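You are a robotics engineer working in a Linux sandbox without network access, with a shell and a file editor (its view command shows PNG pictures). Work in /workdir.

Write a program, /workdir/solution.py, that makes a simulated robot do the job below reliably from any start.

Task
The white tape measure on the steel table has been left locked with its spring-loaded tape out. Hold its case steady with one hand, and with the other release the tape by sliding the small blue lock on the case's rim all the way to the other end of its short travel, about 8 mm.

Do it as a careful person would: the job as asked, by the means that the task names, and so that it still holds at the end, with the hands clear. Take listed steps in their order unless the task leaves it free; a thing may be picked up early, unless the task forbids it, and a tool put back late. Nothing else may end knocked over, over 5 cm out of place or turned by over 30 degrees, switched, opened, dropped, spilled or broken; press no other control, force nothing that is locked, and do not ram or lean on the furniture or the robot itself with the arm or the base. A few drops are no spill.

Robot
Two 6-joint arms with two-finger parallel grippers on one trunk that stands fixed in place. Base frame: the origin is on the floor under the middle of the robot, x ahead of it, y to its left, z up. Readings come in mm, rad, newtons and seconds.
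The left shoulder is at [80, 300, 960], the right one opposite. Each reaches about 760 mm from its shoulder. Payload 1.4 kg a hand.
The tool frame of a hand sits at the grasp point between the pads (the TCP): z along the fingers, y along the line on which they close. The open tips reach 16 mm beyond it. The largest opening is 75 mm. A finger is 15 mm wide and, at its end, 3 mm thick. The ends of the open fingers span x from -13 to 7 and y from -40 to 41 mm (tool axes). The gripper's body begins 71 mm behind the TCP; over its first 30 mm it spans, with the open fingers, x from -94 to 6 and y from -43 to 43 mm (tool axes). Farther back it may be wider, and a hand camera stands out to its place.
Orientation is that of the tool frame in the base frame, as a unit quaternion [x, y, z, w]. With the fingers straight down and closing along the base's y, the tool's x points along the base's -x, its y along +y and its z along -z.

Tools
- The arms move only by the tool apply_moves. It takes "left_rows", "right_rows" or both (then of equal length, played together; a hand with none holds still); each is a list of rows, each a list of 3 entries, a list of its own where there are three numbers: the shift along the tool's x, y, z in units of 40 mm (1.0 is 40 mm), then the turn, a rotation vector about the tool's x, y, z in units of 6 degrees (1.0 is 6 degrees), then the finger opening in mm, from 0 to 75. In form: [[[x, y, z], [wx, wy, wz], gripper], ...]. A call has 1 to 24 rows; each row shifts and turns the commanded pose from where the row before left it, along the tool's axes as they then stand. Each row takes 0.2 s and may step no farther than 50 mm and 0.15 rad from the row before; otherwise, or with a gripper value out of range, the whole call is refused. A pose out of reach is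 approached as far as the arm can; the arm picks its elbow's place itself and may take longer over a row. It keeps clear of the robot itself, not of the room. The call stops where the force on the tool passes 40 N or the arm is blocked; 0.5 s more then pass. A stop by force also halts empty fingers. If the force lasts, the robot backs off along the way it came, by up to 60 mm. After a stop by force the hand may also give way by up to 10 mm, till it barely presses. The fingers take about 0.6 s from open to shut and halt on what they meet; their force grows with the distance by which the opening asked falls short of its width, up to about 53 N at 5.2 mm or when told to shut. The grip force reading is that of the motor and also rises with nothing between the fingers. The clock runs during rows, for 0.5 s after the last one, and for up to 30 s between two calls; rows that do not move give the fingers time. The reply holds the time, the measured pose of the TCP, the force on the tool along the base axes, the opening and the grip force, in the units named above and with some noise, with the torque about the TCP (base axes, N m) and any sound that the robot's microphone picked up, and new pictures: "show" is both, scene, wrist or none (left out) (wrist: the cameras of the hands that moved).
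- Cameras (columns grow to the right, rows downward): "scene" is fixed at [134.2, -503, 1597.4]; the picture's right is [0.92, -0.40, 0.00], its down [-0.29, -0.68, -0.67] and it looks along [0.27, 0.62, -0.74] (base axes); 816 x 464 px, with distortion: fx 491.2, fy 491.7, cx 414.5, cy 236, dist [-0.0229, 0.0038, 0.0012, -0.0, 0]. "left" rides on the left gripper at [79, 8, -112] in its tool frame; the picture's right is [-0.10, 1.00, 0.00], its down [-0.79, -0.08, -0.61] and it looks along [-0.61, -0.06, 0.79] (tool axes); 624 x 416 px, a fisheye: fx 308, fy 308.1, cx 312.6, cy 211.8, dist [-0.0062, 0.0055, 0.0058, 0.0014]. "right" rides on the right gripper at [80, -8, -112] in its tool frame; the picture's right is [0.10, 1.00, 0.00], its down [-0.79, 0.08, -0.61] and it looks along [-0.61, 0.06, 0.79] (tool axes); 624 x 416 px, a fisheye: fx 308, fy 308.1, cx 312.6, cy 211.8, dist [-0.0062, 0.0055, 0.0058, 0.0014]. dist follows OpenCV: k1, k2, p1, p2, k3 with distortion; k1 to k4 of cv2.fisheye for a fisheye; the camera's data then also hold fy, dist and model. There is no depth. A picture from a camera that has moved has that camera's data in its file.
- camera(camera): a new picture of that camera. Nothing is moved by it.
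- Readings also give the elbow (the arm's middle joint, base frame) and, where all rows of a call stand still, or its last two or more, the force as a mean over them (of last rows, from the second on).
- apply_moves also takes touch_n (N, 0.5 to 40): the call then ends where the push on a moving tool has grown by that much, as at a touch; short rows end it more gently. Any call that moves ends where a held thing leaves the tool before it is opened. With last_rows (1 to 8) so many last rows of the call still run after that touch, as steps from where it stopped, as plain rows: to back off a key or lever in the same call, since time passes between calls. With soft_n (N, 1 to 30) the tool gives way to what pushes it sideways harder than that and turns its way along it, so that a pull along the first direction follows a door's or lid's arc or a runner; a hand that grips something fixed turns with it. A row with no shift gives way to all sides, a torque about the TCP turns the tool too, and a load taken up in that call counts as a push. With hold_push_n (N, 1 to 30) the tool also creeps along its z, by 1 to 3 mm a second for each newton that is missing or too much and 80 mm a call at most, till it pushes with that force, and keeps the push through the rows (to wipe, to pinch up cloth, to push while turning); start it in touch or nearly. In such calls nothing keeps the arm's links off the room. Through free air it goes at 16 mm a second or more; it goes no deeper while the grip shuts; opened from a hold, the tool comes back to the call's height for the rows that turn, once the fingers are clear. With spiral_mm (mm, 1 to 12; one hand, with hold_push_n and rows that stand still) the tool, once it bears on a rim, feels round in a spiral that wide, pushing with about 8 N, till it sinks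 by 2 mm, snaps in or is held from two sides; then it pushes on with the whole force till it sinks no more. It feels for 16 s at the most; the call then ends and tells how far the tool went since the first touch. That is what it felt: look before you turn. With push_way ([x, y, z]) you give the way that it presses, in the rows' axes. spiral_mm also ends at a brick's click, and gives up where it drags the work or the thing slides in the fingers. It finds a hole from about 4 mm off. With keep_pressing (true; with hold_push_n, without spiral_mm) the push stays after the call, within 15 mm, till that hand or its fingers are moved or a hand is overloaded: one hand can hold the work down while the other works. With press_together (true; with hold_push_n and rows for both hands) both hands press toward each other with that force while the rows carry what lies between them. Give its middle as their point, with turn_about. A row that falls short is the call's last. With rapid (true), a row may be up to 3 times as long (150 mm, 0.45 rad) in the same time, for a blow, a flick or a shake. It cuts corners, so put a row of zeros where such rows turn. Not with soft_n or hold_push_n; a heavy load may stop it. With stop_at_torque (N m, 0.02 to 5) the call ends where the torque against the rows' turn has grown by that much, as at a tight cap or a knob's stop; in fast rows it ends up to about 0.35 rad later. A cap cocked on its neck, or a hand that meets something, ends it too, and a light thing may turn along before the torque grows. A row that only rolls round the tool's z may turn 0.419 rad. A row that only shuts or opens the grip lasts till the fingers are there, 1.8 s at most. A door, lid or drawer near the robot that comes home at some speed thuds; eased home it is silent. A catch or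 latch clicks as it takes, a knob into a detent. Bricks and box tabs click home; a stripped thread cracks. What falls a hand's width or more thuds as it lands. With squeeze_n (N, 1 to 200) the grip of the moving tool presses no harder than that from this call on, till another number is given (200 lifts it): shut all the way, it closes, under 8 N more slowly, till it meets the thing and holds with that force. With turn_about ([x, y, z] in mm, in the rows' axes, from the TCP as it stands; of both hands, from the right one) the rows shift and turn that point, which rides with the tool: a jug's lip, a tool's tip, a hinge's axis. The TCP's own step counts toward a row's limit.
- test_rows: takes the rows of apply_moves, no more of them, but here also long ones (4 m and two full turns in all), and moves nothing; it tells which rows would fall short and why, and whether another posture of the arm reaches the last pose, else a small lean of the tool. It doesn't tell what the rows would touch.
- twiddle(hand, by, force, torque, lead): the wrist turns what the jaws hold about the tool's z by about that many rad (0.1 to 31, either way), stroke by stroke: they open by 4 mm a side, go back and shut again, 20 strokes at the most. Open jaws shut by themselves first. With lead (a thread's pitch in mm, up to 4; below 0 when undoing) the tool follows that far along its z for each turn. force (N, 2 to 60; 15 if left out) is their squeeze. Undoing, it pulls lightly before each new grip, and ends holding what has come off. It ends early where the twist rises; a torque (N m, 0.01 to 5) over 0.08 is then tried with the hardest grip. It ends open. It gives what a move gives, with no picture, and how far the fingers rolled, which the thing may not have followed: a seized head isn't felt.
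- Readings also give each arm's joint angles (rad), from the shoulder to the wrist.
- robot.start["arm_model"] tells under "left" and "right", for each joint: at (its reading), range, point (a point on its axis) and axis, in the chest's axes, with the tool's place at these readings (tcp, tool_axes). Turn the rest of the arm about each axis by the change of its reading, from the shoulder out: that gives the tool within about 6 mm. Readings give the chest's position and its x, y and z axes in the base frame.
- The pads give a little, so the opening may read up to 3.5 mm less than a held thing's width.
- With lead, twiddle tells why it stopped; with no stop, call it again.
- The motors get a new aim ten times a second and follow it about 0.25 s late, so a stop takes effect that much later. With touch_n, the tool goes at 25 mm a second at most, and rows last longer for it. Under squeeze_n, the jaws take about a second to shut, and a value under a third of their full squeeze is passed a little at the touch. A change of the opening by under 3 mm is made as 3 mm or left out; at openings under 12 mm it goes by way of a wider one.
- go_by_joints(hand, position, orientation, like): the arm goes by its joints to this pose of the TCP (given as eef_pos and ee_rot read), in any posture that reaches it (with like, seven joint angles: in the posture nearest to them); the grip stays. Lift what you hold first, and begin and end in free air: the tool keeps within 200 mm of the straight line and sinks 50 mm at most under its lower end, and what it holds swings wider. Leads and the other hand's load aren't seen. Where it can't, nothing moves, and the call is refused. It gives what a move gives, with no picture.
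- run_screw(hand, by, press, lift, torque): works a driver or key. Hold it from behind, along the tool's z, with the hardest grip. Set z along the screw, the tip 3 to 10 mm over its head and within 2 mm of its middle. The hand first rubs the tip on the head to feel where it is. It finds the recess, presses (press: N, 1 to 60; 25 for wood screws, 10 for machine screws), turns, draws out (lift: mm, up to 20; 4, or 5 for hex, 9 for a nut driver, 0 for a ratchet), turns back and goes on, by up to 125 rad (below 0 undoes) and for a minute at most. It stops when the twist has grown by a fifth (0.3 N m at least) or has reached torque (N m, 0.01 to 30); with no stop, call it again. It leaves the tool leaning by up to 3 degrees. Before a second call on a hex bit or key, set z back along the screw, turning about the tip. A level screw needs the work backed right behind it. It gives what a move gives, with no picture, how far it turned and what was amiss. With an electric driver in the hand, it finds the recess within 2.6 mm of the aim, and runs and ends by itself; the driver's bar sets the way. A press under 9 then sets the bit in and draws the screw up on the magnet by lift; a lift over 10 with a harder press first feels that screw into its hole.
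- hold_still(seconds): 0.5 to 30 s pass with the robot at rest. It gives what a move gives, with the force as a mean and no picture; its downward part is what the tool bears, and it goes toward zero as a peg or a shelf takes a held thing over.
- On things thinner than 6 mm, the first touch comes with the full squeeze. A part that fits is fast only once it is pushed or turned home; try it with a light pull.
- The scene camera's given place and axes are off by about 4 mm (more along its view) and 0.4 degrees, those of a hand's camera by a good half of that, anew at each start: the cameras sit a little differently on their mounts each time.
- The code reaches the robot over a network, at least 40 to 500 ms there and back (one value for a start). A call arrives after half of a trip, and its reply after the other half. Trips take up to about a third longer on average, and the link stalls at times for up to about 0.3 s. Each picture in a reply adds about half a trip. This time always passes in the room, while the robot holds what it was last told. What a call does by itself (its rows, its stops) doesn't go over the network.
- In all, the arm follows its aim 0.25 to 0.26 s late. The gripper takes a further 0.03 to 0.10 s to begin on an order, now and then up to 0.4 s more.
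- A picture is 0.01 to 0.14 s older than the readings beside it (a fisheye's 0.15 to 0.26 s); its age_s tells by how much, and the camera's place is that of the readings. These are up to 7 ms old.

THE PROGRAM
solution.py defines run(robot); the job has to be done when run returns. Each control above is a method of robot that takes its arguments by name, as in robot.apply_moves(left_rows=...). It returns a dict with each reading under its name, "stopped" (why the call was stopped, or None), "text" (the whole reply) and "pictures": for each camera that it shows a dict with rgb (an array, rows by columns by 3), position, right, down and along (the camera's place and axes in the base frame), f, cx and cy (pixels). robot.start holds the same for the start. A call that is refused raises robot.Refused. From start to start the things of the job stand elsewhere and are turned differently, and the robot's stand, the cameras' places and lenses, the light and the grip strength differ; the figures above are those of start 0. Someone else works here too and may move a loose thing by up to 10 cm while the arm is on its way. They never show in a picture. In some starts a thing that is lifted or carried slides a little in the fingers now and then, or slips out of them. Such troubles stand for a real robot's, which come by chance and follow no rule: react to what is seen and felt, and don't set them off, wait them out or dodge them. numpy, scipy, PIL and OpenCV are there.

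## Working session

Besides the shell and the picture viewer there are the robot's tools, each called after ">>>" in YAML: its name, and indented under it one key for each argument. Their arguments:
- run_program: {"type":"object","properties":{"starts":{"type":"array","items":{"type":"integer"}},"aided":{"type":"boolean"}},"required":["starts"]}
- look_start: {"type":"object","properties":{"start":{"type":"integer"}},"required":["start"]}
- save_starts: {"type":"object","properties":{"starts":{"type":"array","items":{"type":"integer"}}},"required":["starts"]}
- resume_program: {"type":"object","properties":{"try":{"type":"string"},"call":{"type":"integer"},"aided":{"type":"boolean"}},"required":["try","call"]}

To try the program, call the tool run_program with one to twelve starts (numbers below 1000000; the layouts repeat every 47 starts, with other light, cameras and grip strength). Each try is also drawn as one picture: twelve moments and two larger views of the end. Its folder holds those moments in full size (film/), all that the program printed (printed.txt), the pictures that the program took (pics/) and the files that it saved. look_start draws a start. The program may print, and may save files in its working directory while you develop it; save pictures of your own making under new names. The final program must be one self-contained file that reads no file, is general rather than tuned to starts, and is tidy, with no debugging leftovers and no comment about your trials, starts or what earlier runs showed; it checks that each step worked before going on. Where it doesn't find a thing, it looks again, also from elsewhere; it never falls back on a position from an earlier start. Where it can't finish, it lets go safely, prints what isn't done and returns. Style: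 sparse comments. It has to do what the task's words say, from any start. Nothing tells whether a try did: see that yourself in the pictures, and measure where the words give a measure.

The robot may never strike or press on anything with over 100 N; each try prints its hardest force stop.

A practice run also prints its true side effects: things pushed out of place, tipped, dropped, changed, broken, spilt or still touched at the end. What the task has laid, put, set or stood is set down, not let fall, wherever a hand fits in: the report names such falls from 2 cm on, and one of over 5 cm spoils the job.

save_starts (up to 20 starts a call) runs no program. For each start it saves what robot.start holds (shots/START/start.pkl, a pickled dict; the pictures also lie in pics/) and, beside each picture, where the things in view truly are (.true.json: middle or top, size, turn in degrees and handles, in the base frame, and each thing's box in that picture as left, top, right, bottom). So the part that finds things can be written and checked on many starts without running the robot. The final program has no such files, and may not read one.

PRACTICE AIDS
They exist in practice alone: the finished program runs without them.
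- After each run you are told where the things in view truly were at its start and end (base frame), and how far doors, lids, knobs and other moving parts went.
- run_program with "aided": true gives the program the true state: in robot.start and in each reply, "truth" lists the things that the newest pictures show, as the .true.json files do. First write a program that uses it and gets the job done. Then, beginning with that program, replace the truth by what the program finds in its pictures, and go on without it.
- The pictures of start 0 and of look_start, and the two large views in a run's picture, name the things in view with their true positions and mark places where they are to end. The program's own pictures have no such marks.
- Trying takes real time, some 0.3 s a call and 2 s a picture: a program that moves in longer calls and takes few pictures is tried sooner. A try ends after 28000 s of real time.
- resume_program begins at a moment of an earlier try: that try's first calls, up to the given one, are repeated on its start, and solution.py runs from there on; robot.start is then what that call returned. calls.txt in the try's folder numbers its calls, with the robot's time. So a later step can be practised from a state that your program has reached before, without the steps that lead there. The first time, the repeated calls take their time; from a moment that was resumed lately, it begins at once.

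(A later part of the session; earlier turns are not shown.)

```bash
cd /workdir && ls && wc -l *.py && cat base.py vis.py tips.py
```

```text
ba.py
base.py
ctl.py
e1.py
e2.py
e3.py
e4.py
kin.py
lay.pkl
mont.py
pics
plan.py
pp.pkl
runs
scenefits.pkl
shots
show.py
solution.py
sph.py
start0
summ.py
t1.py
t2.py
t3.py
t4.py
t5.py
tips.py
view
vis.py
wristfits.pkl
   40 ba.py
   70 base.py
  124 ctl.py
   39 e1.py
   43 e2.py
   31 e3.py
   13 e4.py
   16 kin.py
   20 mont.py
   56 plan.py
   11 show.py
  433 solution.py
   13 sph.py
   19 summ.py
   20 t1.py
   17 t2.py
   20 t3.py
   29 t4.py
   19 t5.py
   36 tips.py
  116 vis.py
 1185 total
import numpy as np, cv2, pickle
from scipy.spatial.transform import Rotation as Rot
np.set_printoptions(precision=2,suppress=True,linewidth=170)

def unit(v):
    v = np.asarray(v, float)
    return v / np.linalg.norm(v, axis=-1, keepdims=True)

SIDE={'left':-1,'right':1}
LO=np.array([-2.583,-1.536,0.035,-1.536,0.035,-2.059]); HI=np.array([3.019,2.059,3.054,1.536,3.107,2.059])
def ik(hand,p,R):
    """vectorised; returns q (N,6), reach slack (mm), joint margin (rad), and points"""
    p=np.atleast_2d(p); R=R.reshape(-1,3,3); s=SIDE[hand]
    base=np.array([60,-300.*s,960])
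    C=p-R@np.array([44,0,166.3])-base
    az=np.arctan2(C[:,1],C[:,0])
    Rl=Rot.from_euler('z',-az[:,None]).as_matrix()@R
    z=Rl[:,:,2]
    pitch=np.arctan2(z[:,0],z[:,2])%(2*np.pi)
    pitch=np.where(pitch>1.5*np.pi,pitch-2*np.pi,pitch)
    yaw=-np.arcsin(np.clip(z[:,1],-1,1))
    Rr=Rot.from_euler('YX',np.c_[pitch,yaw]).as_matrix().transpose(0,2,1)@Rl
    roll=np.arctan2(Rr[:,1,0],Rr[:,0,0])
    wr=np.hypot(C[:,0],C[:,1])-74*np.sin(pitch)-20; wz=C[:,2]-74*np.cos(pitch)
    d=np.hypot(wr,wz); a,b=264.,252.24
    bend=np.arccos(np.clip((d*d-a*a-b*b)/(2*a*b),-1,1))
    q2=np.arctan2(wr,wz)-np.arctan2(b*np.sin(bend),a+b*np.cos(bend))
    q3=bend+0.2402
    q=np.c_[s*az,q2,q3,pitch-q2-q3,np.pi/2+s*yaw,s*roll]
    marg=np.minimum(q-LO,HI-q).min(1)
    return q,a+b-d,marg

def frame(z,x):
    z=unit(z); x=unit(np.array(x,float)-z*np.dot(x,z)); return np.c_[x,np.cross(z,x),z]

def pose(r,hand):
    return np.array(r[hand+'_eef_pos'],float),Rot.from_quat(r[hand+'_ee_rot']).as_matrix()

def rows_between(p0,R0,p1,R1,g,step=40,turn=0.12):
    rv=Rot.from_matrix(R0.T@R1).as_rotvec()
    n=max(1,int(np.ceil(max(np.linalg.norm(p1-p0)/step,np.linalg.norm(rv)/turn))))
    out=[]
    for i in range(n):
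        Ri=R0@Rot.from_rotvec(rv*i/n).as_matrix()
        out.append([(Ri.T@(p1-p0)/n/40).tolist(),(np.degrees(rv/n)/6).tolist(),float(g)])
    return out
CAM={'left':(np.array([79,8,-112.]),np.array([[-0.10,1,0],[-0.79,-0.08,-0.61],[-0.61,-0.06,0.79]]).T),
     'right':(np.array([80,-8,-112.]),np.array([[0.10,1,0],[-0.79,0.08,-0.61],[-0.61,0.06,0.79]]).T)}

def cam_axes(c):
    U,_,V=np.linalg.svd(np.c_[c['right'],c['down'],c['along']]); return U@V
def proj_cam(c,P):
    k=c['dist']
    if c['model']=='fisheye':
        r=np.hypot(P[...,0],P[...,1])+1e-9; t=np.arctan2(r,P[...,2]); t2=t*t
        s=t*(1+t2*(k[0]+t2*(k[1]+t2*(k[2]+t2*k[3]))))/r
        x,y=P[...,0]*s,P[...,1]*s
    else:
        a,b=P[...,0]/P[...,2],P[...,1]/P[...,2]; r2=a*a+b*b
        s=1+r2*(k[0]+r2*(k[1]+r2*k[4]))
        x=a*s+2*k[2]*a*b+k[3]*(r2+2*a*a); y=b*s+k[2]*(r2+2*b*b)+2*k[3]*a*b
    return np.stack([x*c['f']+c['cx'],y*c['fy']+c['cy']],-1)
def proj(c,P): return proj_cam(c,(np.asarray(P,float)-c['position'])@cam_axes(c))
def ray_cam(c,uv):
    uv=np.asarray(uv,float).reshape(-1,1,2); K=np.array([[c['f'],0,c['cx']],[0,c['fy'],c['cy']],[0,0,1.]])
    f=cv2.fisheye.undistortPoints if c['model']=='fisheye' else cv2.undistortPoints
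    n=f(uv,K,np.array(c['dist'],float)).reshape(-1,2)
    return unit(np.c_[n,np.ones(len(n))])
def sample(img,uv):
    return cv2.remap(img,uv[...,0].astype(np.float32),uv[...,1].astype(np.float32),cv2.INTER_CUBIC)
M=dict(A=40.1,B=38.05,R1=28.7,R2=19.2,R3=19.2,R4=6.2,inset=0.5,fil=4.,b1=9.2,b2=7.75,i1=1.,i2=0.25,lx=0.,ly=0.,lw=23.,lh=11.,top=20.)
TOP_Z=905.

def outline(m,n=None):
    """points and outward normals round the rim"""
    P,N=[],[]
    sg=[(1,1),(-1,1),(-1,-1),(1,-1)]; rad=[m['R1'],m['R2'],m['R3'],m['R4']]
    cs=[np.array([sx*(m['A']-r),sy*(m['B']-r)]) for (sx,sy),r in zip(sg,rad)]
    for i,(na,nl) in enumerate(zip((16,12,12,3),(10,11,18,14))):
        a=(i+(np.arange(na)+.5)/na)*np.pi/2; d=np.c_[np.cos(a),np.sin(a)]
        P.append(cs[i]+rad[i]*d); N.append(d)
        j=(i+1)%4; d=np.array([np.cos((i+1)*np.pi/2),np.sin((i+1)*np.pi/2)]); t=((np.arange(nl)+.5)/nl)[:,None]
        P.append((cs[i]+rad[i]*d)*(1-t)+(cs[j]+rad[j]*d)*t); N.append(np.tile(d,(nl,1)))
    P,N=np.vstack(P),np.vstack(N)
    return np.c_[P,0*P[:,0]],np.c_[N,0*N[:,0]]

UP=np.array([0,0,1.])
def edges(m,eye):
    """edge points, tangents, direction toward the darker side, kind, seen"""
    out=[]
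    for d,half,dist,n in (((1,0),m['lh'],m['lw'],10),((-1,0),m['lh'],m['lw'],10),((0,1),m['lw'],m['lh'],20),((0,-1),m['lw'],m['lh'],20)):
        d=np.array([*d,0.]); t=np.cross(UP,d); s=np.linspace(-1,1,n)[:,None]*(half-1.5)
        out.append((np.array([m['lx'],m['ly'],m['top']])+d*dist+s*t,np.tile(t,(n,1)),np.tile(-d,(n,1)),np.zeros(n),np.ones(n,bool)))
    P,N=outline(m); T=np.cross(UP,N); n=len(P)
    Q=P-N*(m['inset']+m['fil'])+UP*(m['top']-m['fil'])
    v=unit(eye-Q); facing=(v*N).sum(1)
    W=unit(N*v[:,2:]-UP*facing[:,None])
    out.append((Q+m['fil']*W,T,W,np.full(n,1),facing<-0.05))
    for k,sg,hb,ins in ((2,1,m['b1'],m['i1']),(3,-1,m['b2'],m['i2'])):
        Q=P+UP*sg*hb-N*ins; facing=(unit(eye-Q)*N).sum(1)
        out.append((Q,T,np.tile(-sg*UP,(n,1)),np.full(n,k),facing>0.2))
    return [np.concatenate(x) for x in zip(*out)]

def measure(c,img,R,t,m,reach,mask=None):
    P,T,D,kind,seen=edges(m,-R.T@t)
    uv=proj_cam(c,P@R.T+t)
    tan=unit(proj_cam(c,(P+T*.5)@R.T+t)-uv); nrm=np.c_[-tan[:,1],tan[:,0]]
    nrm*=np.sign(((proj_cam(c,(P+D*.5)@R.T+t)-uv)*nrm).sum(1))[:,None]
    s=np.arange(-reach-3,reach+3.01,.5)
    pts=uv[:,None]+nrm[:,None]*s[None,:,None]
    prof=sum(sample(img,pts+tan[:,None]*k) for k in (-1,0,1))/3
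    g=np.where((kind==0)[:,None],prof[...,0],np.where((kind==1)[:,None],prof.mean(-1),prof[...,2]))
    drop=(g[:,:-2]-g[:,2:])[:,5:-5]; s=s[6:-6]
    light,dark=prof[:,2:-10],prof[:,10:-2]
    white=np.percentile(sample(img,proj_cam(c,TOPPTS@R.T+t)[None])[0],70,axis=0)+1
    L,K=light/white,dark/white
    ok=np.where((kind==0)[:,None],(L.min(-1)>.6)&(K[...,2]>K[...,0]*1.2)&(K[...,2]>.35),
       np.where((kind==1)[:,None],L.min(-1)>.55,(K[...,0]>K[...,2]*1.15)&(K.mean(-1)<.75)))
    score=np.where(ok,drop,0)*(1-.3*(s/(reach+1))**2)
    i=np.clip(score.argmax(1),1,len(s)-2); r=np.arange(len(i))
    a,b,d=drop[r,i-1],drop[r,i],drop[r,i+1]
    off=s[i]+.5*np.clip(.5*(a-d)/np.minimum(a-2*b+d,-1e-6),-1,1)
    h,w=img.shape[:2]
    inside=(uv[:,0]>3)&(uv[:,0]<w-4)&(uv[:,1]>3)&(uv[:,1]<h-4)
    seen=seen&inside
    if mask is not None: seen&=mask[np.clip(uv[:,1],0,h-1).astype(int),np.clip(uv[:,0],0,w-1).astype(int)]==0
    good=seen&(score[r,i]>.035*white.mean())&(b>=a)&(b>=d)
    return dict(uv=uv+nrm*off[:,None],nrm=nrm,good=good,seen=seen,kind=kind,white=white)
TOPPTS=np.array([[x,y,20.] for x in np.linspace(-28,28,9) for y in (-28,-22,-16,17,22,27)])

def resid(c,R,t,m,z,bias):
    P=edges(m,-R.T@t)[0]
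    return ((z['uv']-proj_cam(c,P@R.T+t))*z['nrm']).sum(1)-bias*(z['kind']<2)

def fit(c,pos,Rc,m=M,tilt=4.,height=12.,mask=None,reaches=(8,6,4,3,2,2)):
    """pos,Rc: case pose in the base frame as the camera's stated place has it"""
    A=cam_axes(c); R=A.T@Rc; t=A.T@(pos-c['position']); img=c['rgb'].astype(np.float32); bias=0.2; z0=pos[2]
    def moved(x): return R@Rot.from_rotvec(x[:3]).as_matrix(),t+R@x[3:6]
    for reach in reaches:
        z=measure(c,img,R,t,m,reach,mask); g=z['good']
        if g.sum()<25: return None
        def f(x):
            R1,t1=moved(x)
            return np.r_[resid(c,R1,t1,m,z,bias+x[6])[g],np.degrees((A@R1)[:2,2])/tilt,((A@t1)[2]+c['position'][2]-z0)/height,(bias+x[6]-.2)/.4]
        e=f(np.zeros(7)); h=np.array([1e-4]*3+[1e-2]*4)
        J=np.array([(f(d)-e)/k for d,k in zip(np.diag(h),h)]).T
        x=np.zeros(7); sig=np.where(z['kind'][g]==0,.5,.7)
        for it in range(8):
            r=(e+J@x)[:-4]; k=max(.35*reach*(1 if it>2 else 2),.5)
            w=np.r_[1/sig**2/(1+(r/k)**2)**2,1,1,1,1]
            H=J.T@(J*w[:,None]); x=-np.linalg.solve(H+1e-6*np.eye(7),J.T@(w*e))
        R,t=moved(x); bias+=x[6]
    r=resid(c,R,t,m,z,bias); inl=g&(abs(r)<.9); k=z['kind']
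    share=[inl[k==i].sum()/max(1,(z['seen']&(k==i)).sum()) for i in range(4)]
    return dict(R=R,t=t,bias=bias,z=z,inl=inl,n=int(inl.sum()),share=share,rms=float(np.sqrt(np.mean(r[inl]**2))) if inl.any() else 9,pos=A@t+c['position'],Rc=A@R,cov=np.linalg.inv(H+1e-6*np.eye(7)))

def rotz(a): return Rot.from_euler('z',a).as_matrix()
def candidates(c,centre,half,yaws,count=4,z=TOP_Z,px=1.5):
    g=np.arange(-half-60,half+60,px); x,y=np.meshgrid(centre[0]+g,centre[1]+g)
    Pc=(np.stack([x,y,0*x+z],-1)-c['position'])@cam_axes(c)
    uv=np.where(Pc[...,2:]>20,proj_cam(c,Pc),-9)
    im=cv2.GaussianBlur(sample(c['rgb'],uv).astype(np.float32),(0,0),1.)
    red=im[...,0]; gx=cv2.Sobel(red,cv2.CV_32F,1,0)/8; gy=cv2.Sobel(red,cv2.CV_32F,0,1)/8
    n=np.sqrt(gx*gx+gy*gy+(.06*red+3)**2); gx,gy=gx/n,gy/n
    P,_,D,kind,_=edges(M,np.array([0,0,1e4])); sel=kind<2; P,D,w=P[sel],D[sel],np.where(kind[sel]==0,1.5,1.)
    best=np.full(red.shape,-9.,np.float32); arg=np.zeros(red.shape); K=int(60/px)
    for a in yaws:
        ij=np.round((P@rotz(a).T)[:,:2]/px).astype(int)+K; d=-(D@rotz(a).T)*w[:,None]/w.sum(); s=0
        for k,G in enumerate((gx,gy)):
            ker=np.zeros((2*K+1,2*K+1),np.float32); np.add.at(ker,(ij[:,1],ij[:,0]),d[:,k])
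            s=s+cv2.filter2D(G,-1,ker)
        arg[s>best]=a; best=np.maximum(best,s)
    best[:K]=best[-K:]=-9; best[:,:K]=best[:,-K:]=-9
    out=[]
    for _ in range(count):
        i,j=np.unravel_index(best.argmax(),best.shape)
        out.append((np.array([x[i,j],y[i,j],z-20]),arg[i,j],float(best[i,j]))); cv2.circle(best,(int(j),int(i)),int(12/px),-9,-1)
    return out

def draw(c,f,m=M,S=3,half=75):
    uv0=proj_cam(c,f['t']); x0,y0=int(uv0[0])-half,int(uv0[1])-half
    im=cv2.warpAffine(c['rgb'][:,:,::-1],np.array([[S,0,-x0*S],[0,S,-y0*S]],float),(2*half*S,2*half*S),flags=cv2.INTER_CUBIC)
    P,T,D,kind,seen=edges(m,-f['R'].T@f['t'])
    for p,s,i in zip(proj_cam(c,P@f['R'].T+f['t']),seen,f['inl']):
        if s: cv2.circle(im,tuple(np.round((p-[x0,y0])*S*16).astype(int).tolist()),16,(0,255,0) if i else (0,0,255),-1,cv2.LINE_AA,4)
    return im
FM=dict(x0=6.3,zt=16.,t0=2.2,s1=.157,x1=-5.5,s2=.93,e=0.,e2=0.)
def finger_edges(w,m=FM):
    """silhouette of the open fingers seen from their own camera: points, tangents, outward"""
    P,T,D=[],[],[]
    for s in (-1,1):
        y=s*(w/2+m['e'])
        for d in np.linspace(1.5,26,14):
            P.append((m['x0'],y+s*(m['t0']+m['s1']*d),m['zt']-d)); T.append((0,s*m['s1'],-1)); D.append((0,s,0))
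        for d in np.linspace(2,26,14):
            P.append((m['x1']-m['s2']*d,y+s*m['e2']*d,m['zt']-d)); T.append((-m['s2'],0,-1)); D.append((0,-s,0))
        for x in np.linspace(m['x0']-2,m['x1']+2,5):
            P.append((x,y,m['zt'])); T.append((1,0,0)); D.append((0,-s,0))
        for k in (.35,.5,.65):
            P.append((m['x0'],y+s*m['t0']*k,m['zt'])); T.append((0,1,0)); D.append((0,0,1))
    return np.array(P),np.array(T,float),np.array(D,float)

def mount_shift(c,p,R,w,m=FM,dbg=False):
    """how far the camera truly sits from its stated place, in tool axes"""
    A=R.T@cam_axes(c); eye=R.T@(c['position']-p); P,T,D=finger_edges(w,m)
    img=c['rgb'].astype(np.float32).mean(2); img=np.log(cv2.GaussianBlur(img,(0,0),.7)+15)
    at=lambda Q,x: proj_cam(c,(Q-eye-x)@A)
    uv=at(P,0); tan=unit(at(P+T*.3,0)-uv); nrm=np.c_[-tan[:,1],tan[:,0]]; nrm*=np.sign(((at(P+D*.3,0)-uv)*nrm).sum(1))[:,None]
    grid=np.stack(np.meshgrid(np.arange(-8,8.1,.5),np.arange(-8,8.1,.5),np.arange(-10,10.1,1)),-1).reshape(-1,3)@A.T
    U=at(P[None],grid[:,None]); step=sample(img,U+nrm)-sample(img,U-nrm)
    sc=np.minimum(np.maximum(step,-.4*step),.25).mean(1); x=grid[sc.argmax()]
    s=np.arange(-2.5,2.51,.25)
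    for _ in range(3):
        uv=at(P,x); g=sample(img,uv[:,None]+nrm[:,None]*s[:,None]); g=np.exp(g); d=abs(g[:,4:]-g[:,:-4]); k=d.argmax(1)
        wt=np.maximum(d-.6*d.max(1,keepdims=True),0); off=(wt*s[2:-2]).sum(1)/(wt.sum(1)+1e-6)
        ok=(k>0)&(k<d.shape[1]-1)&(d.max(1)>3)
        J=np.stack([((at(P,x+e*.01)-uv)*nrm).sum(1)/.01 for e in np.eye(3)],1)
        W=ok/(1+(off/.6)**2)**2
        x=x+np.linalg.solve(J.T@(J*W[:,None])+.01*np.eye(3),J.T@(W*off))
    share=float((ok&(abs(off)<.7)).mean())
    if dbg: return x,share,dict(obs=uv+nrm*off[:,None],nrm=nrm,W=W,A=A,eye=eye,uv=at(P,x))
    return x,share
```

```bash
cd /workdir && cat plan.py ctl.py e3.py show.py
```

```text
def hand_balls(w):
    b=[(x,s*(w/2+y),z,r) for s in (-1,1) for x,y,z,r in ((0,0,10,7),(-6,0,-4,13),(-7,4,-24,15),(-27,4,-22,14),(-7,9,-46,17),(-34,9,-44,17),(-60,9,-50,17),(-82,9,-54,16))]
    b+=[(x,y,-78,27) for x in (-74,-44,-14) for y in (-23,23)]
    b+=[(-44,0,-112,36),(-44,0,-160,38),(88,0,-122,26),(60,0,-124,13),(35,0,-124,13),(10,0,-124,13)]
    return np.array(b,float)
def arm_balls(hand,p,R,w):
    q=ik(hand,p,R)[0]; s=SIDE[hand]; az=s*q[:,0]; n=len(q)
    e=np.c_[np.cos(az),np.sin(az),np.zeros(n)]; up=np.array([0,0,1.])
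    d=lambda a: e*np.sin(a)[:,None]+up*np.cos(a)[:,None]
    S=np.array([60,-300.*s,960])+20*e; E=S+264*d(q[:,1]); W=E+252.24*d(q[:,1]+q[:,2]-.2402); pitch=q[:,1:4].sum(1)
    b=hand_balls(w); H=np.atleast_2d(p)[:,None]+np.einsum('nij,kj->nki',R.reshape(-1,3,3),b[:,:3])
    A=np.stack([W+74*d(pitch)+62*d(pitch-np.pi/2),W+40*d(pitch),W]+[W+(E-W)*t for t in (.2,.4,.6,.8,1)],1)
    return np.concatenate([H,A],1),np.r_[b[:,3],[42]*8]

def finger_cloud():
    pts=[]
    for d in np.r_[np.arange(0,24,1.2),np.arange(24,56,3)]:
        h=2+.157*d+.27*max(d-30,0); lo=-5.5-.93*d
        xs=np.linspace(lo,6.3,int((6.3-lo)/(1.5 if d<24 else 4))+2)
        pts+=[(x,s*h,16-d) for x in xs for s in (-1,1)]+[(x,y,16-d) for x in (lo,6.3) for y in np.linspace(-h,h,5)[1:-1]]
    return np.array(pts)
FINGER=finger_cloud(); TIP=np.array([.4,0,16])
LOCK_END,LOCK_OUT,LOCK_H,WALL,TRAVEL=26.,45.,7.,38.3,8.
def wall_y(x,z):
    r=28.7-4+np.sqrt(np.maximum(16-np.maximum(z-16,0)**2,0)); dx=np.maximum(x-11.4,0)
    return np.where((z<20)&(dx<r),WALL-28.7+np.sqrt(np.maximum(r*r-dx*dx,0)),-99)

def orientations(step=12):
    out=[]
    for tilt in np.radians(np.arange(0,86,step*.8)):
        n=max(1,int(round(360*np.sin(tilt)/step)))
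        for az in np.arange(n)*2*np.pi/n:
            out.append(Rot.from_euler('ZYZ',[[az,np.pi-tilt,r] for r in np.radians(np.arange(0,360,15))]).as_matrix())
    return np.concatenate(out)

def push_poses(Rs):
    """TCP at first touch, in case axes, and how forgiving the touch is"""
    out=[]
    for R in Rs:
        F=FINGER@R.T; tip=TIP@R.T
        low=F[:30,2].min(); dz=-low-4+0
        F=F+[0,0,dz]; near=F[F[:,2]<21]
        dx=LOCK_END-F[:30,0].min()
        for _ in range(2):
            dy=max((wall_y(near[:,0]+dx-TRAVEL,near[:,2])-near[:,1]).max(),WALL-1-F[:30,1].min())+.5
            def touch(a,b):
                s=(near[:,1]+dy+a<LOCK_OUT)&(near[:,1]+dy+a>WALL-1)&(abs(near[:,2]+b)<LOCK_H)
                return near[s,0].min() if s.any() else np.nan
            x0=touch(0,0)
            if np.isnan(x0): break
            dx=LOCK_END-x0
        ys=np.array([touch(a,0) for a in range(8)])
        depth=np.sum(~np.isnan(ys))
        sy=(touch(3,0)-x0)/3; sz=(touch(0,4)-touch(0,-2))/6
        out.append([dx,dy,dz,depth,sy,sz,(wall_y(near[:,0]+dx-TRAVEL,near[:,2])-near[:,1]).max()-dy])
    return np.array(out)
def fk(hand,q):
    q=np.atleast_2d(q); s=SIDE[hand]; pitch=q[:,1:4].sum(1); fore=q[:,1]+q[:,2]-.2402
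    r=20+264*np.sin(q[:,1])+252.24*np.sin(fore)+74*np.sin(pitch); z=264*np.cos(q[:,1])+252.24*np.cos(fore)+74*np.cos(pitch)
    R=(Rot.from_euler('ZY',np.c_[s*q[:,0],pitch])*Rot.from_euler('XZ',np.c_[s*(q[:,4]-np.pi/2),s*q[:,5]])).as_matrix()
    return np.c_[60+r*np.cos(s*q[:,0]),-300*s+r*np.sin(s*q[:,0]),960+z]+R@np.array([44,0,166.3]),R

def gap(A,ra,B,rb):
    return (np.linalg.norm(A[...,:,None,:]-B[...,None,:,:],axis=-1)-ra[:,None]-rb).min((-1,-2))

STIFF=np.array([80,80,80,10,10,10.])
class Arm:
    def __init__(s,rig,hand):
        s.rig,s.hand=rig,hand; s.open=75.; s.views=[]; s.eye=None; s.cmd=s.p,s.R; s.drag=np.outer([-1,1],[.002,.011,.009,.007,.006,.003])
    @property
    def p(s): return pose(s.rig.last,s.hand)[0]
    @property
    def R(s): return pose(s.rig.last,s.hand)[1]
    @property
    def force(s): return np.array(s.rig.last[s.hand+'_contact_force'])
    @property
    def q(s): return ik(s.hand,s.p,s.R)[0][0]
    def rows(s,Q,step=25):
        rows=[]; p,R=s.cmd
        for q in np.atleast_2d(Q):
            q0=ik(s.hand,p,R)[0][0]; P,Rs=fk(s.hand,np.linspace(q0,q,21))
            n=int(max(np.linalg.norm(np.diff(P,axis=0),axis=1).sum()/step,Rot.from_matrix(Rs[:-1].transpose(0,2,1)@Rs[1:]).magnitude().sum()/.09))+1
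            for p1,R1 in zip(*fk(s.hand,np.linspace(q0,q,n+1)[1:])):
                rows+=rows_between(p,R,p1,R1,s.open,45,.14); p,R=p1,R1
        s.cmd=p,R
        return rows
    def play(s,Q,still=1,step=25,**kw):
        rows=s.rows(Q,step)+[[[0,0,0],[0,0,0],s.open]]*still
        for i in range(0,len(rows),24):
            r=s.rig.call('apply_moves',**{s.hand+'_rows':rows[i:i+24]},**kw)
            if r['stopped']: s.cmd=s.p,s.R; break
        return r
    def lag(s): return ik(s.hand,*s.cmd)[0][0]-s.q
    def move(s,p,R,tol=1.,tries=3,**kw):
        q=ik(s.hand,p,R)[0][0]
        for k in range(tries):
            e=q-s.q; way=np.where(abs(e)>.0015,np.sign(e),0)
            s.play(q+np.where(way>0,s.drag[1],np.where(way<0,s.drag[0],s.drag.mean(0))),**kw)
            d=s.lag(); went=(e-(q-s.q))*way>.002
            for j in np.flatnonzero(went): s.drag[int(way[j]>0),j]=np.clip(d[j],-.025,.025)
            err=s.p+s.R@TIP-p-R@TIP; print('   move',k,'err',err,'lag',np.round(d,3).tolist())
            if np.linalg.norm(err)<tol: break
    def spring(s,q,point,F):
        p,R=fk(s.hand,np.vstack([q,q+1e-5*np.eye(6)])); x=p+R@point
        return (x[1:]-x[0])/1e-2@F/STIFF
    def travel(s,p,R):
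        q0=ik(s.hand,s.p,s.R)[0][0]; q1=ik(s.hand,p,R)[0][0]; o=s.rig.other(s)
        B,rb=arm_balls(o.hand,o.p,o.R,o.open); best=None
        for lift in (0,.15,.3,.5):
            t=np.linspace(0,1,40)[1:,None]; Q=q0+(q1-q0)*t; Q[:,1]-=lift*np.sin(np.pi*t[:,0])
            P,Rs=fk(s.hand,Q); A,ra=arm_balls(s.hand,P,Rs,s.open)
            low=(A[...,2]-ra).min(1); clear=min(gap(A,ra,B,rb).min()-15,(low[5:-5]-min(935,low[0],low[-1])).min()+1)
            if best is None or clear>best[0]: best=clear,Q,Rs,lift
            if clear>0: break
        print('travel',s.hand,'clear %.0f lift'%best[0],best[3])
        s.play(best[1][[4,9,14,19,24,29,34,38]],step=35); s.move(p,R,tol=3,tries=1)
    def picture(s):
        c=dict(s.rig.call('camera',camera=s.hand)['pictures'][s.hand])
        if s.eye is None: s.axes=s.R.T@cam_axes(c); s.eye=s.R.T@(c['position']-s.p)
        if s.open==75:
            x,sh=mount_shift(c,s.p,s.R,s.rig.last[s.hand+'_gripper_width']); s.views.append((sh,s.R.T@(c['position']-s.p)+x)); s.eye=max(s.views,key=lambda v:v[0])[1]
        c['position']=s.p+s.R@s.eye; c['right'],c['down'],c['along']=(s.R@s.axes).T
        return c
    def look(s,tag='',search=20):
        c=s.picture(); pos,Rc=s.case; yaw=np.arctan2(Rc[1,0],Rc[0,0]); fs=[fit(c,pos,Rc)]
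        if search:
            p,a,sc=candidates(c,pos[:2],search,yaw+np.radians(np.arange(-12,13,4)),1,z=pos[2]+20)[0]
            fs.append(fit(c,p,rotz(a-yaw)@Rc))
        f=max([f for f in fs if f],key=lambda f:f['n']); s.case=f['pos'],f['Rc']; s.fit=c,f
        print('  look',s.hand,tag,'n',f['n'],np.array(f['share']),'case',f['pos'],np.degrees(Rot.from_matrix(f['Rc']@rotz(-yaw)).as_rotvec())[:2],'yaw %.1f'%np.degrees(np.arctan2(f['Rc'][1,0],f['Rc'][0,0])),'tip',s.in_case()[0]+s.in_case()[1]@TIP,'F',f['Rc'].T@s.force,s.rig.truth())
        s.rig.log.append((tag,s.hand,c,f,s.p,s.R)); return f
    def in_case(s):
        pos,Rc=s.case; return Rc.T@(s.p-pos),Rc.T@s.R
    def aim(s,p,R):
        pos,Rc=s.case; return pos+Rc@p,Rc@R

class Rig:
    def __init__(s,robot):
        s.robot=robot; s.last=robot.start; s.reply=robot.start; s.arms={h:Arm(s,h) for h in SIDE}; s.log=[]
    def other(s,a): return s.arms['left' if a.hand=='right' else 'right']
    def call(s,name,**kw):
        r=getattr(s.robot,name)(**kw); s.reply=r
        if 'left_eef_pos' in r: s.last=r
        if r.get('stopped'): print('  stopped:',r['stopped'])
        for l in r['text'].split('\n'):
            if name!='camera' and not l.startswith(('t:','left_','right_','chest','left joints','right joints')): print('  >',l[:200])
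        return r
    def truth(s):
        t=s.reply.get('truth') or []
        return ' '.join(f"{x['centre'][:2]} {x['yaw']}" if 'yaw' in x else f"lock {x['now']}" for x in t if x['name'].endswith('measure') or 'lock' in x['name'])

def hold_poses():
    P,Rs,W=[],[],[]
    for psi in np.radians(np.arange(0,360,15)):
        for th in np.radians(np.arange(-30,61,10)):
            R=Rot.from_euler('ZY',[psi,np.pi-th]).as_matrix()
            for at in ((0,0),):
                P.append(np.array([*at,20])-R@np.array([6.3 if th>0 else -5.5,0,16])); Rs.append(R); W.append(44)
    return np.array(P),np.array(Rs),np.array(W)

def plan(pos,Rc):
    Rs=orientations(); PP=push_poses(Rs); HP,HR,HW=hold_poses(); best=None
    for sh in SIDE:
        hh='left' if sh=='right' else 'right'
        q,sl,mg=ik(sh,PP[:,:3]@Rc.T+pos,Rc@Rs); A,ra=arm_balls(sh,PP[:,:3]@Rc.T+pos,Rc@Rs,0)
        low=(A[:,16:,2]-ra[16:]).min(1)-865
        eye=Rs@np.array([80,0,-112])+PP[:,:3]-[0,0,20]; elev=np.degrees(np.arcsin(unit(eye)[:,2]))
        sc=np.minimum(sl,60)/60+np.minimum(mg,.4)/.4+np.minimum(elev,45)/30+np.minimum(low,40)/40-2*np.maximum(PP[:,4],0)-2*abs(PP[:,5])
        ok=(PP[:,3]>=6)&(PP[:,4]<.5)&(abs(PP[:,5])<.5)&(low>15)&(elev>15)&(sl>20)&(mg>.15)
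        q2,sl2,mg2=ik(hh,HP@Rc.T+pos,Rc@HR); B,rb=arm_balls(hh,HP@Rc.T+pos,Rc@HR,44)
        low2=(B[:,16:,2]-rb[16:]).min(1)-865
        eye=HR@np.array([80,0,-112])+HP-[0,0,20]; elev2=np.degrees(np.arcsin(unit(eye)[:,2]))
        sc2=np.minimum(sl2,60)/60+np.minimum(mg2,.4)/.4+np.minimum(elev2,45)/30
        ok2=(sl2>20)&(mg2>.15)&(low2>15)&(elev2>10)
        for i in np.flatnonzero(ok):
            j=np.flatnonzero(ok2)
            if not len(j): continue
            g=np.minimum(gap(A[i],ra,B[j],rb),gap(A[i]+[0,0,45],ra,B[j],rb)); s=sc[i]+sc2[j]+np.minimum(g,40)/15-100*(g<10); k=s.argmax()
            if best is None or s[k]>best[0]: best=(s[k],sh,PP[i,:3],Rs[i],hh,HP[j[k]],HR[j[k]],44,dict(gap=g[k],sl=sl[i],mg=mg[i],elev=elev[i],low=low[i],pp=PP[i,3:],sl2=sl2[j[k]],elev2=elev2[j[k]],z=Rs[i][:,2],x=Rs[i][:,0]))
    return best
FM.update({'x0': 6.3, 'zt': 16, 't0': 2.72, 's1': 0.178, 'x1': -6, 's2': 0.91, 'e': 0.285, 'e2': 0.033})
def run(robot):
    rig=Rig(robot)
    try: job(rig)
    finally: pickle.dump(rig.log,open('log.pkl','wb'))
def job(rig):
    L,Rr=rig.arms.values()
    rig.call('apply_moves',**{a.hand+'_rows':(a.rows(ik(a.hand,a.p+[0,0,80],a.R)[0])+[[[0,0,0],[0,0,0],75]]*9)[:6] for a in (L,Rr)})
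    c=rig.robot.start['pictures']['scene']; p,a,sc=candidates(c,(560,80),330,np.radians(np.arange(0,360,6)),1)[0]
    f=fit(c,p,rotz(a),tilt=.3,height=.5,reaches=(3,2,2,1.5)); pos,Rc=f['pos'],rotz(np.arctan2(f['Rc'][1,0],f['Rc'][0,0]))
    for a in rig.arms.values(): a.case=pos,Rc; a.picture()
    _,sh,sp,sR,hh,hp,hR,w,info=plan(pos,Rc); print(sh,info); S,H=rig.arms[sh],rig.arms[hh]
    H.travel(*H.aim(hp+[0,0,50],hR)); H.look('hover'); H.open=w
    H.move(*H.aim(hp+[0,0,20],hR),tol=2); H.look('20')
    H.move(*H.aim(hp+[0,0,3],hR)); H.look('3')
    q=ik(hh,*H.aim(hp,hR))[0][0]; lag=H.lag(); down=-H.case[1][:,2]; pt=hR.T@([0,0,20]-hp)
    for n in (4,8,12,16,20,24):
        H.play(q+lag+H.spring(q,pt,down*n),still=2,step=10); print('lag',H.lag().round(3).tolist(),H.p+H.R@pt); H.look('press%d'%n)
    S.travel(*S.aim(sp+[8,8,55],sR)); S.look('hover'); S.open=0
    S.move(*S.aim(sp+[8,8,25],sR),still=3,tol=2); S.look('25')
    S.move(*S.aim(sp+[6,5,0],sR)); S.look('0')
    S.move(*S.aim(sp+[3,0,0],sR)); S.look('in')
    print('target tip',sp+sR@TIP)
    q=ik(sh,*S.aim(sp,sR))[0][0]; lag=S.drag.mean(0); pt=sR.T@([26,42,0]-sp)
    for n in (1,2,3,4,6,8,10,12,14):
        q=ik(sh,*S.aim([min(S.in_case()[0][0],sp[0]),*sp[1:]],sR))[0][0]
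        S.play(q+lag+S.spring(q,pt,S.case[1]@[-n,-.5,0]),still=2,step=8); S.look('push%d'%n)
        if n in(4,8,14): rig.call('camera',camera='scene'); H.look('h')
    S.play(q+lag,step=10); S.look('rel')
    S.move(*S.aim(sp+[8,10,0],sR),tries=1); S.move(*S.aim(sp+[8,10,55],sR),tries=1); S.look('up')
    q=ik(hh,H.p,H.R)[0][0]; H.play(q,step=10); H.move(*H.aim(hp+[0,0,55],hR),tries=1); H.look('up')
import sys
from base import *
exec(open('vis.py').read())
L=pickle.load(open(f'runs/{sys.argv[1]}/log.pkl','rb'))
idx=[int(a) for a in sys.argv[2:]] or range(len(L))
T=[]
for i in idx:
    tag,h,c,f,p,R=L[i][:6]; im=draw(c,f,half=110,S=2); cv2.putText(im,f'{i} {h} {tag}',(5,20),0,.6,(0,255,255),2); T.append(im)
n=min(4,len(T))
while len(T)%n: T.append(T[0]*0)
cv2.imwrite('view/a.png',np.vstack([np.hstack(T[i:i+n]) for i in range(0,len(T),n)]))
```

```bash
cd /workdir && ls runs runs/009_start15 && cat runs/009_start15/printed.txt
```

```text
runs:
002_start1
005_start0
006_start2
007_start15
008_start15
009_start15

runs/009_start15:
calls.txt
film
film.png
log.pkl
pics
printed.txt
solution.py
left {'gap': np.float64(39.243910640801744), 'sl': np.float64(69.89241064935129), 'mg': np.float64(0.6026677652783363), 'elev': np.float64(46.27097587388253), 'low': np.float64(46.27859487428134), 'pp': array([ 8. ,  0. ,  0. , -2.6]), 'sl2': np.float64(79.18369732686631), 'elev2': np.float64(86.25831466860379), 'z': array([-0.3 , -0.38, -0.88]), 'x': array([-0.95,  0.2 ,  0.24])}
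travel right clear 23 lift 0.15
   move 0 err [ 0.3   0.02 -0.49] lag [0.002, 0.008, -0.005, -0.002, -0.007, 0.004]
  look right hover n 151 [1.   0.95 0.   0.  ] case [490.5  -75.92 891.47] [3.41 3.8 ] yaw 56.6 tip [-9.33 -2.21 66.76] F [-3.61  3.14 -1.53] [491.0, -78.0] 59.0 lock 8.0
   move 0 err [-0.13 -0.8   0.28] lag [0.002, 0.012, 0.007, -0.007, -0.014, 0.006]
  look right 20 n 123 [0.95 0.69 0.   0.  ] case [491.24 -77.98 890.84] [3.58 3.74] yaw 56.5 tip [ 5.07  4.12 43.71] F [-1.21  1.52  0.49] [491.0, -78.0] 59.0 lock 8.0
   move 0 err [ 0.74  0.05 -0.05] lag [-0.0, 0.007, 0.012, -0.01, -0.008, -0.002]
  look right 3 n 100 [0.83 0.52 0.   0.  ] case [493.82 -81.   890.95] [3.68 3.71] yaw 56.3 tip [ 6.    5.78 25.47] F [0.62 0.92 0.31] [491.0, -78.0] 59.0 lock 8.0
lag [-0.003, 0.033, 0.02, 0.007, 0.038, -0.005] [492.64 -80.75 910.15]
  look right press4 n 85 [0.62 0.5  0.   0.  ] case [494.03 -82.47 889.86] [2.99 3.83] yaw 56.2 tip [ 5.18  6.36 23.03] F [0.95 0.35 5.48] [491.0, -78.0] 59.0 lock 8.0
lag [-0.001, 0.052, 0.033, 0.026, 0.086, 0.001] [492.34 -80.66 908.75]
  look right press8 n 85 [0.6  0.51 0.   0.  ] case [493.68 -82.49 888.64] [2.33 3.98] yaw 56.3 tip [ 5.04  6.3  22.93] F [ 1.09 -1.15  9.23] [491.0, -78.0] 59.0 lock 8.0
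lag [0.001, 0.074, 0.045, 0.044, 0.134, 0.002] [491.7  -80.56 907.45]
  look right press12 n 87 [0.6  0.53 0.   0.  ] case [492.98 -82.37 887.33] [2.38 4.11] yaw 56.3 tip [ 5.04  6.3  22.94] F [-1.31  1.98 12.17] [491.0, -78.0] 59.0 lock 8.0
lag [0.003, 0.094, 0.064, 0.053, 0.178, 0.005] [490.92 -80.93 906.84]
  look right press16 n 79 [0.53 0.49 0.   0.  ] case [492.19 -82.75 886.71] [2.13 4.18] yaw 56.4 tip [ 4.98  6.26 22.95] F [-1.66  4.02 14.51] [491.0, -78.0] 59.0 lock 8.0
lag [0.004, 0.117, 0.072, 0.073, 0.222, 0.004] [490.1  -81.4  905.22]
  look right press20 n 83 [0.62 0.48 0.   0.  ] case [491.3  -83.25 885.14] [1.92 4.38] yaw 56.3 tip [ 4.92  6.25 22.91] F [-1.08  1.4  20.44] [491.0, -78.0] 59.0 lock 8.0
lag [0.006, 0.138, 0.083, 0.089, 0.268, 0.003] [489.1  -81.84 903.22]
  look right press24 n 82 [0.58 0.49 0.   0.  ] case [490.15 -83.76 883.16] [1.7  4.82] yaw 56.2 tip [ 4.91  6.24 22.88] F [-2.67  1.99 23.06] [491.0, -78.0] 59.0 lock 8.0
travel left clear 20 lift 0.15
   move 0 err [ 2.72 -0.41  0.4 ] lag [0.004, 0.008, -0.006, 0.001, -0.005, 0.0]
  look left hover n 65 [0.43 0.38 0.23 0.45] case [485.58 -80.91 885.51] [-0.57 -0.16] yaw 54.6 tip [29.31 36.6  53.8 ] F [-2.04  9.97 -2.44] [491.0, -78.0] 59.0 lock 8.0
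   move 0 err [-1.88  0.12 -0.74] lag [-0.006, 0.012, 0.005, -0.004, -0.015, -0.008]
   move 1 err [-0.92  0.72 -0.84] lag [-0.003, 0.008, -0.004, -0.009, -0.006, -0.003]
  look left 25 n 73 [0.43 0.47 0.32 0.4 ] case [486.04 -79.45 885.51] [-0.06 -0.49] yaw 55.3 tip [39.21 49.01 21.98] F [-2.06  6.12 -0.54] [491.0, -78.0] 59.0 lock 8.0
   move 0 err [1.27 0.96 1.93] lag [0.005, 0.006, 0.017, -0.015, 0.007, 0.007]
   move 1 err [-0.53 -0.97 -1.25] lag [0.004, -0.012, 0.013, -0.009, 0.003, 0.006]
   move 2 err [-0.19  1.85 -0.53] lag [-0.001, -0.005, 0.0, -0.005, 0.005, -0.001]
  look left 0 n 74 [0.42 0.47 0.46 0.32] case [485.79 -80.03 885.16] [-0.04 -0.41] yaw 54.8 tip [39.41 47.45 -1.97] F [-1.05  2.7  -1.08] [491.0, -78.0] 59.0 lock 8.0
   move 0 err [ 0.11 -0.14  1.66] lag [0.004, 0.014, -0.01, 0.006, -0.005, -0.005]
   move 1 err [ 1.99 -0.71 -0.76] lag [0.002, 0.009, -0.006, 0.002, 0.001, -0.001]
   move 2 err [-1.51  0.69 -2.74] lag [0.002, -0.015, 0.011, -0.002, 0.0, 0.006]
  look left in n 77 [0.45 0.44 0.46 0.4 ] case [484.37 -81.55 885.78] [-0.03 -0.55] yaw 54.6 tip [36.4  42.24 -5.07] F [ 1.24 -4.51 -0.34] [491.0, -78.0] 59.0 lock 8.0
target tip [31.77 40.77 -1.74]
  look left push1 n 76 [0.43 0.46 0.46 0.36] case [484.56 -82.24 885.67] [-0.16 -0.47] yaw 54.5 tip [32.72 41.39 -5.51] F [ 1.69 -0.13 -1.01] [491.0, -78.0] 59.0 lock 8.0
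  look left push2 n 79 [0.43 0.49 0.44 0.44] case [484.05 -82.64 885.53] [-0.35 -0.32] yaw 54.3 tip [32.59 40.22 -4.93] F [ 1.89  0.63 -0.39] [491.0, -78.0] 59.0 lock 7.9
  look left push3 n 76 [0.42 0.49 0.42 0.36] case [483.56 -82.71 885.78] [-0.13 -0.36] yaw 54.3 tip [32.54 40.43 -4.97] F [ 1.75  3.73 -1.38] [491.0, -78.0] 59.0 lock 7.9
  look left push4 n 80 [0.43 0.51 0.5  0.36] case [483.14 -83.05 886.04] [-0.3  -0.28] yaw 54.3 tip [32.53 40.14 -4.69] F [ 3.67  2.27 -0.98] [491.0, -78.0] 59.0 lock 7.8
  look right h n 78 [0.53 0.48 0.   0.  ] case [490.2  -83.91 883.19] [1.57 4.72] yaw 56.4 tip [ 4.9   6.26 22.98] F [-1.07  1.85 23.31] [491.0, -78.0] 59.0 lock 7.8
  look left push6 n 77 [0.43 0.48 0.46 0.38] case [482.8  -83.75 886.42] [-0.21 -0.45] yaw 54.6 tip [32.51 40.08 -4.61] F [ 5.94  0.8  -1.3 ] [491.0, -78.0] 59.0 lock 7.7
  look left push8 n 74 [0.42 0.49 0.36 0.36] case [483.05 -84.49 887.21] [-0.42 -0.42] yaw 54.6 tip [24.78 42.29 -4.24] F [ 8.95 -4.32  0.57] [491.0, -78.0] 59.0 lock -0.0
  look right h n 79 [0.57 0.47 0.   0.  ] case [490.11 -84.03 883.16] [1.51 4.67] yaw 56.4 tip [ 4.9   6.25 23.01] F [-1.77  0.52 23.4 ] [491.0, -78.0] 59.0 lock -0.0
  look left push10 n 75 [0.43 0.48 0.4  0.36] case [481.97 -85.75 887.45] [-0.54 -0.44] yaw 54.1 tip [24.34 42.16 -4.37] F [10.09  0.4  -0.96] [491.0, -78.0] 59.0 lock -0.0
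  look left push12 n 74 [0.43 0.49 0.4  0.28] case [481.16 -86.51 887.99] [-0.65 -0.25] yaw 54.2 tip [24.41 42.1  -5.8 ] F [13.79 -3.74 -0.05] [491.0, -78.0] 59.0 lock -0.0
  look left push14 n 23 [0.03 0.35 0.03 0.07] case [468.75 -90.9  905.09] [-2.48 11.26] yaw 67.2 tip [-32.45  59.87 -17.  ] F [-0.28 -0.97 -0.91] [491.0, -82.0] 65.0 lock 0.0
  look right h n 86 [0.72 0.45 0.   0.  ] case [489.46 -87.49 883.06] [2.93 4.  ] yaw 62.9 tip [ 7.46  6.42 23.08] F [-1.84  1.7  24.06] [491.0, -82.0] 65.0 lock 0.0
  look left rel n 80 [0.45 0.46 0.5  0.42] case [486.56 -85.54 886.16] [-0.19 -0.66] yaw 61.6 tip [20.23 46.12 -5.03] F [-1.01  2.31 -1.37] [491.0, -82.0] 65.0 lock 0.0
   move 0 err [-2.46 -1.6  -1.88] lag [-0.006, -0.012, 0.006, -0.006, 0.005, 0.003]
   move 0 err [ 0.59 -0.   -0.28] lag [-0.005, -0.018, 0.004, -0.01, 0.001, 0.001]
  look left up n 73 [0.4  0.39 0.52 0.5 ] case [486.06 -84.03 885.19] [-0.21 -0.3 ] yaw 61.6 tip [38.75 49.42 53.77] F [-2.31 -0.34 -1.  ] [491.0, -82.0] 65.0 lock 0.0
   move 0 err [-1.06 -0.45 -0.51] lag [-0.001, 0.013, -0.014, 0.009, 0.0, -0.008]
  look right up n 133 [0.98 0.77 0.   0.  ] case [491.5  -82.77 892.24] [3.03 3.42] yaw 62.4 tip [-0.92  1.51 68.34] F [-2.4   5.53 -1.59] [491.0, -82.0] 65.0 lock 0.0
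```

```bash
cd /workdir && python3 show.py 009_start15 0 2 8 9 10 12 18 19 20 23 26 27
```

```text
(no output)
```

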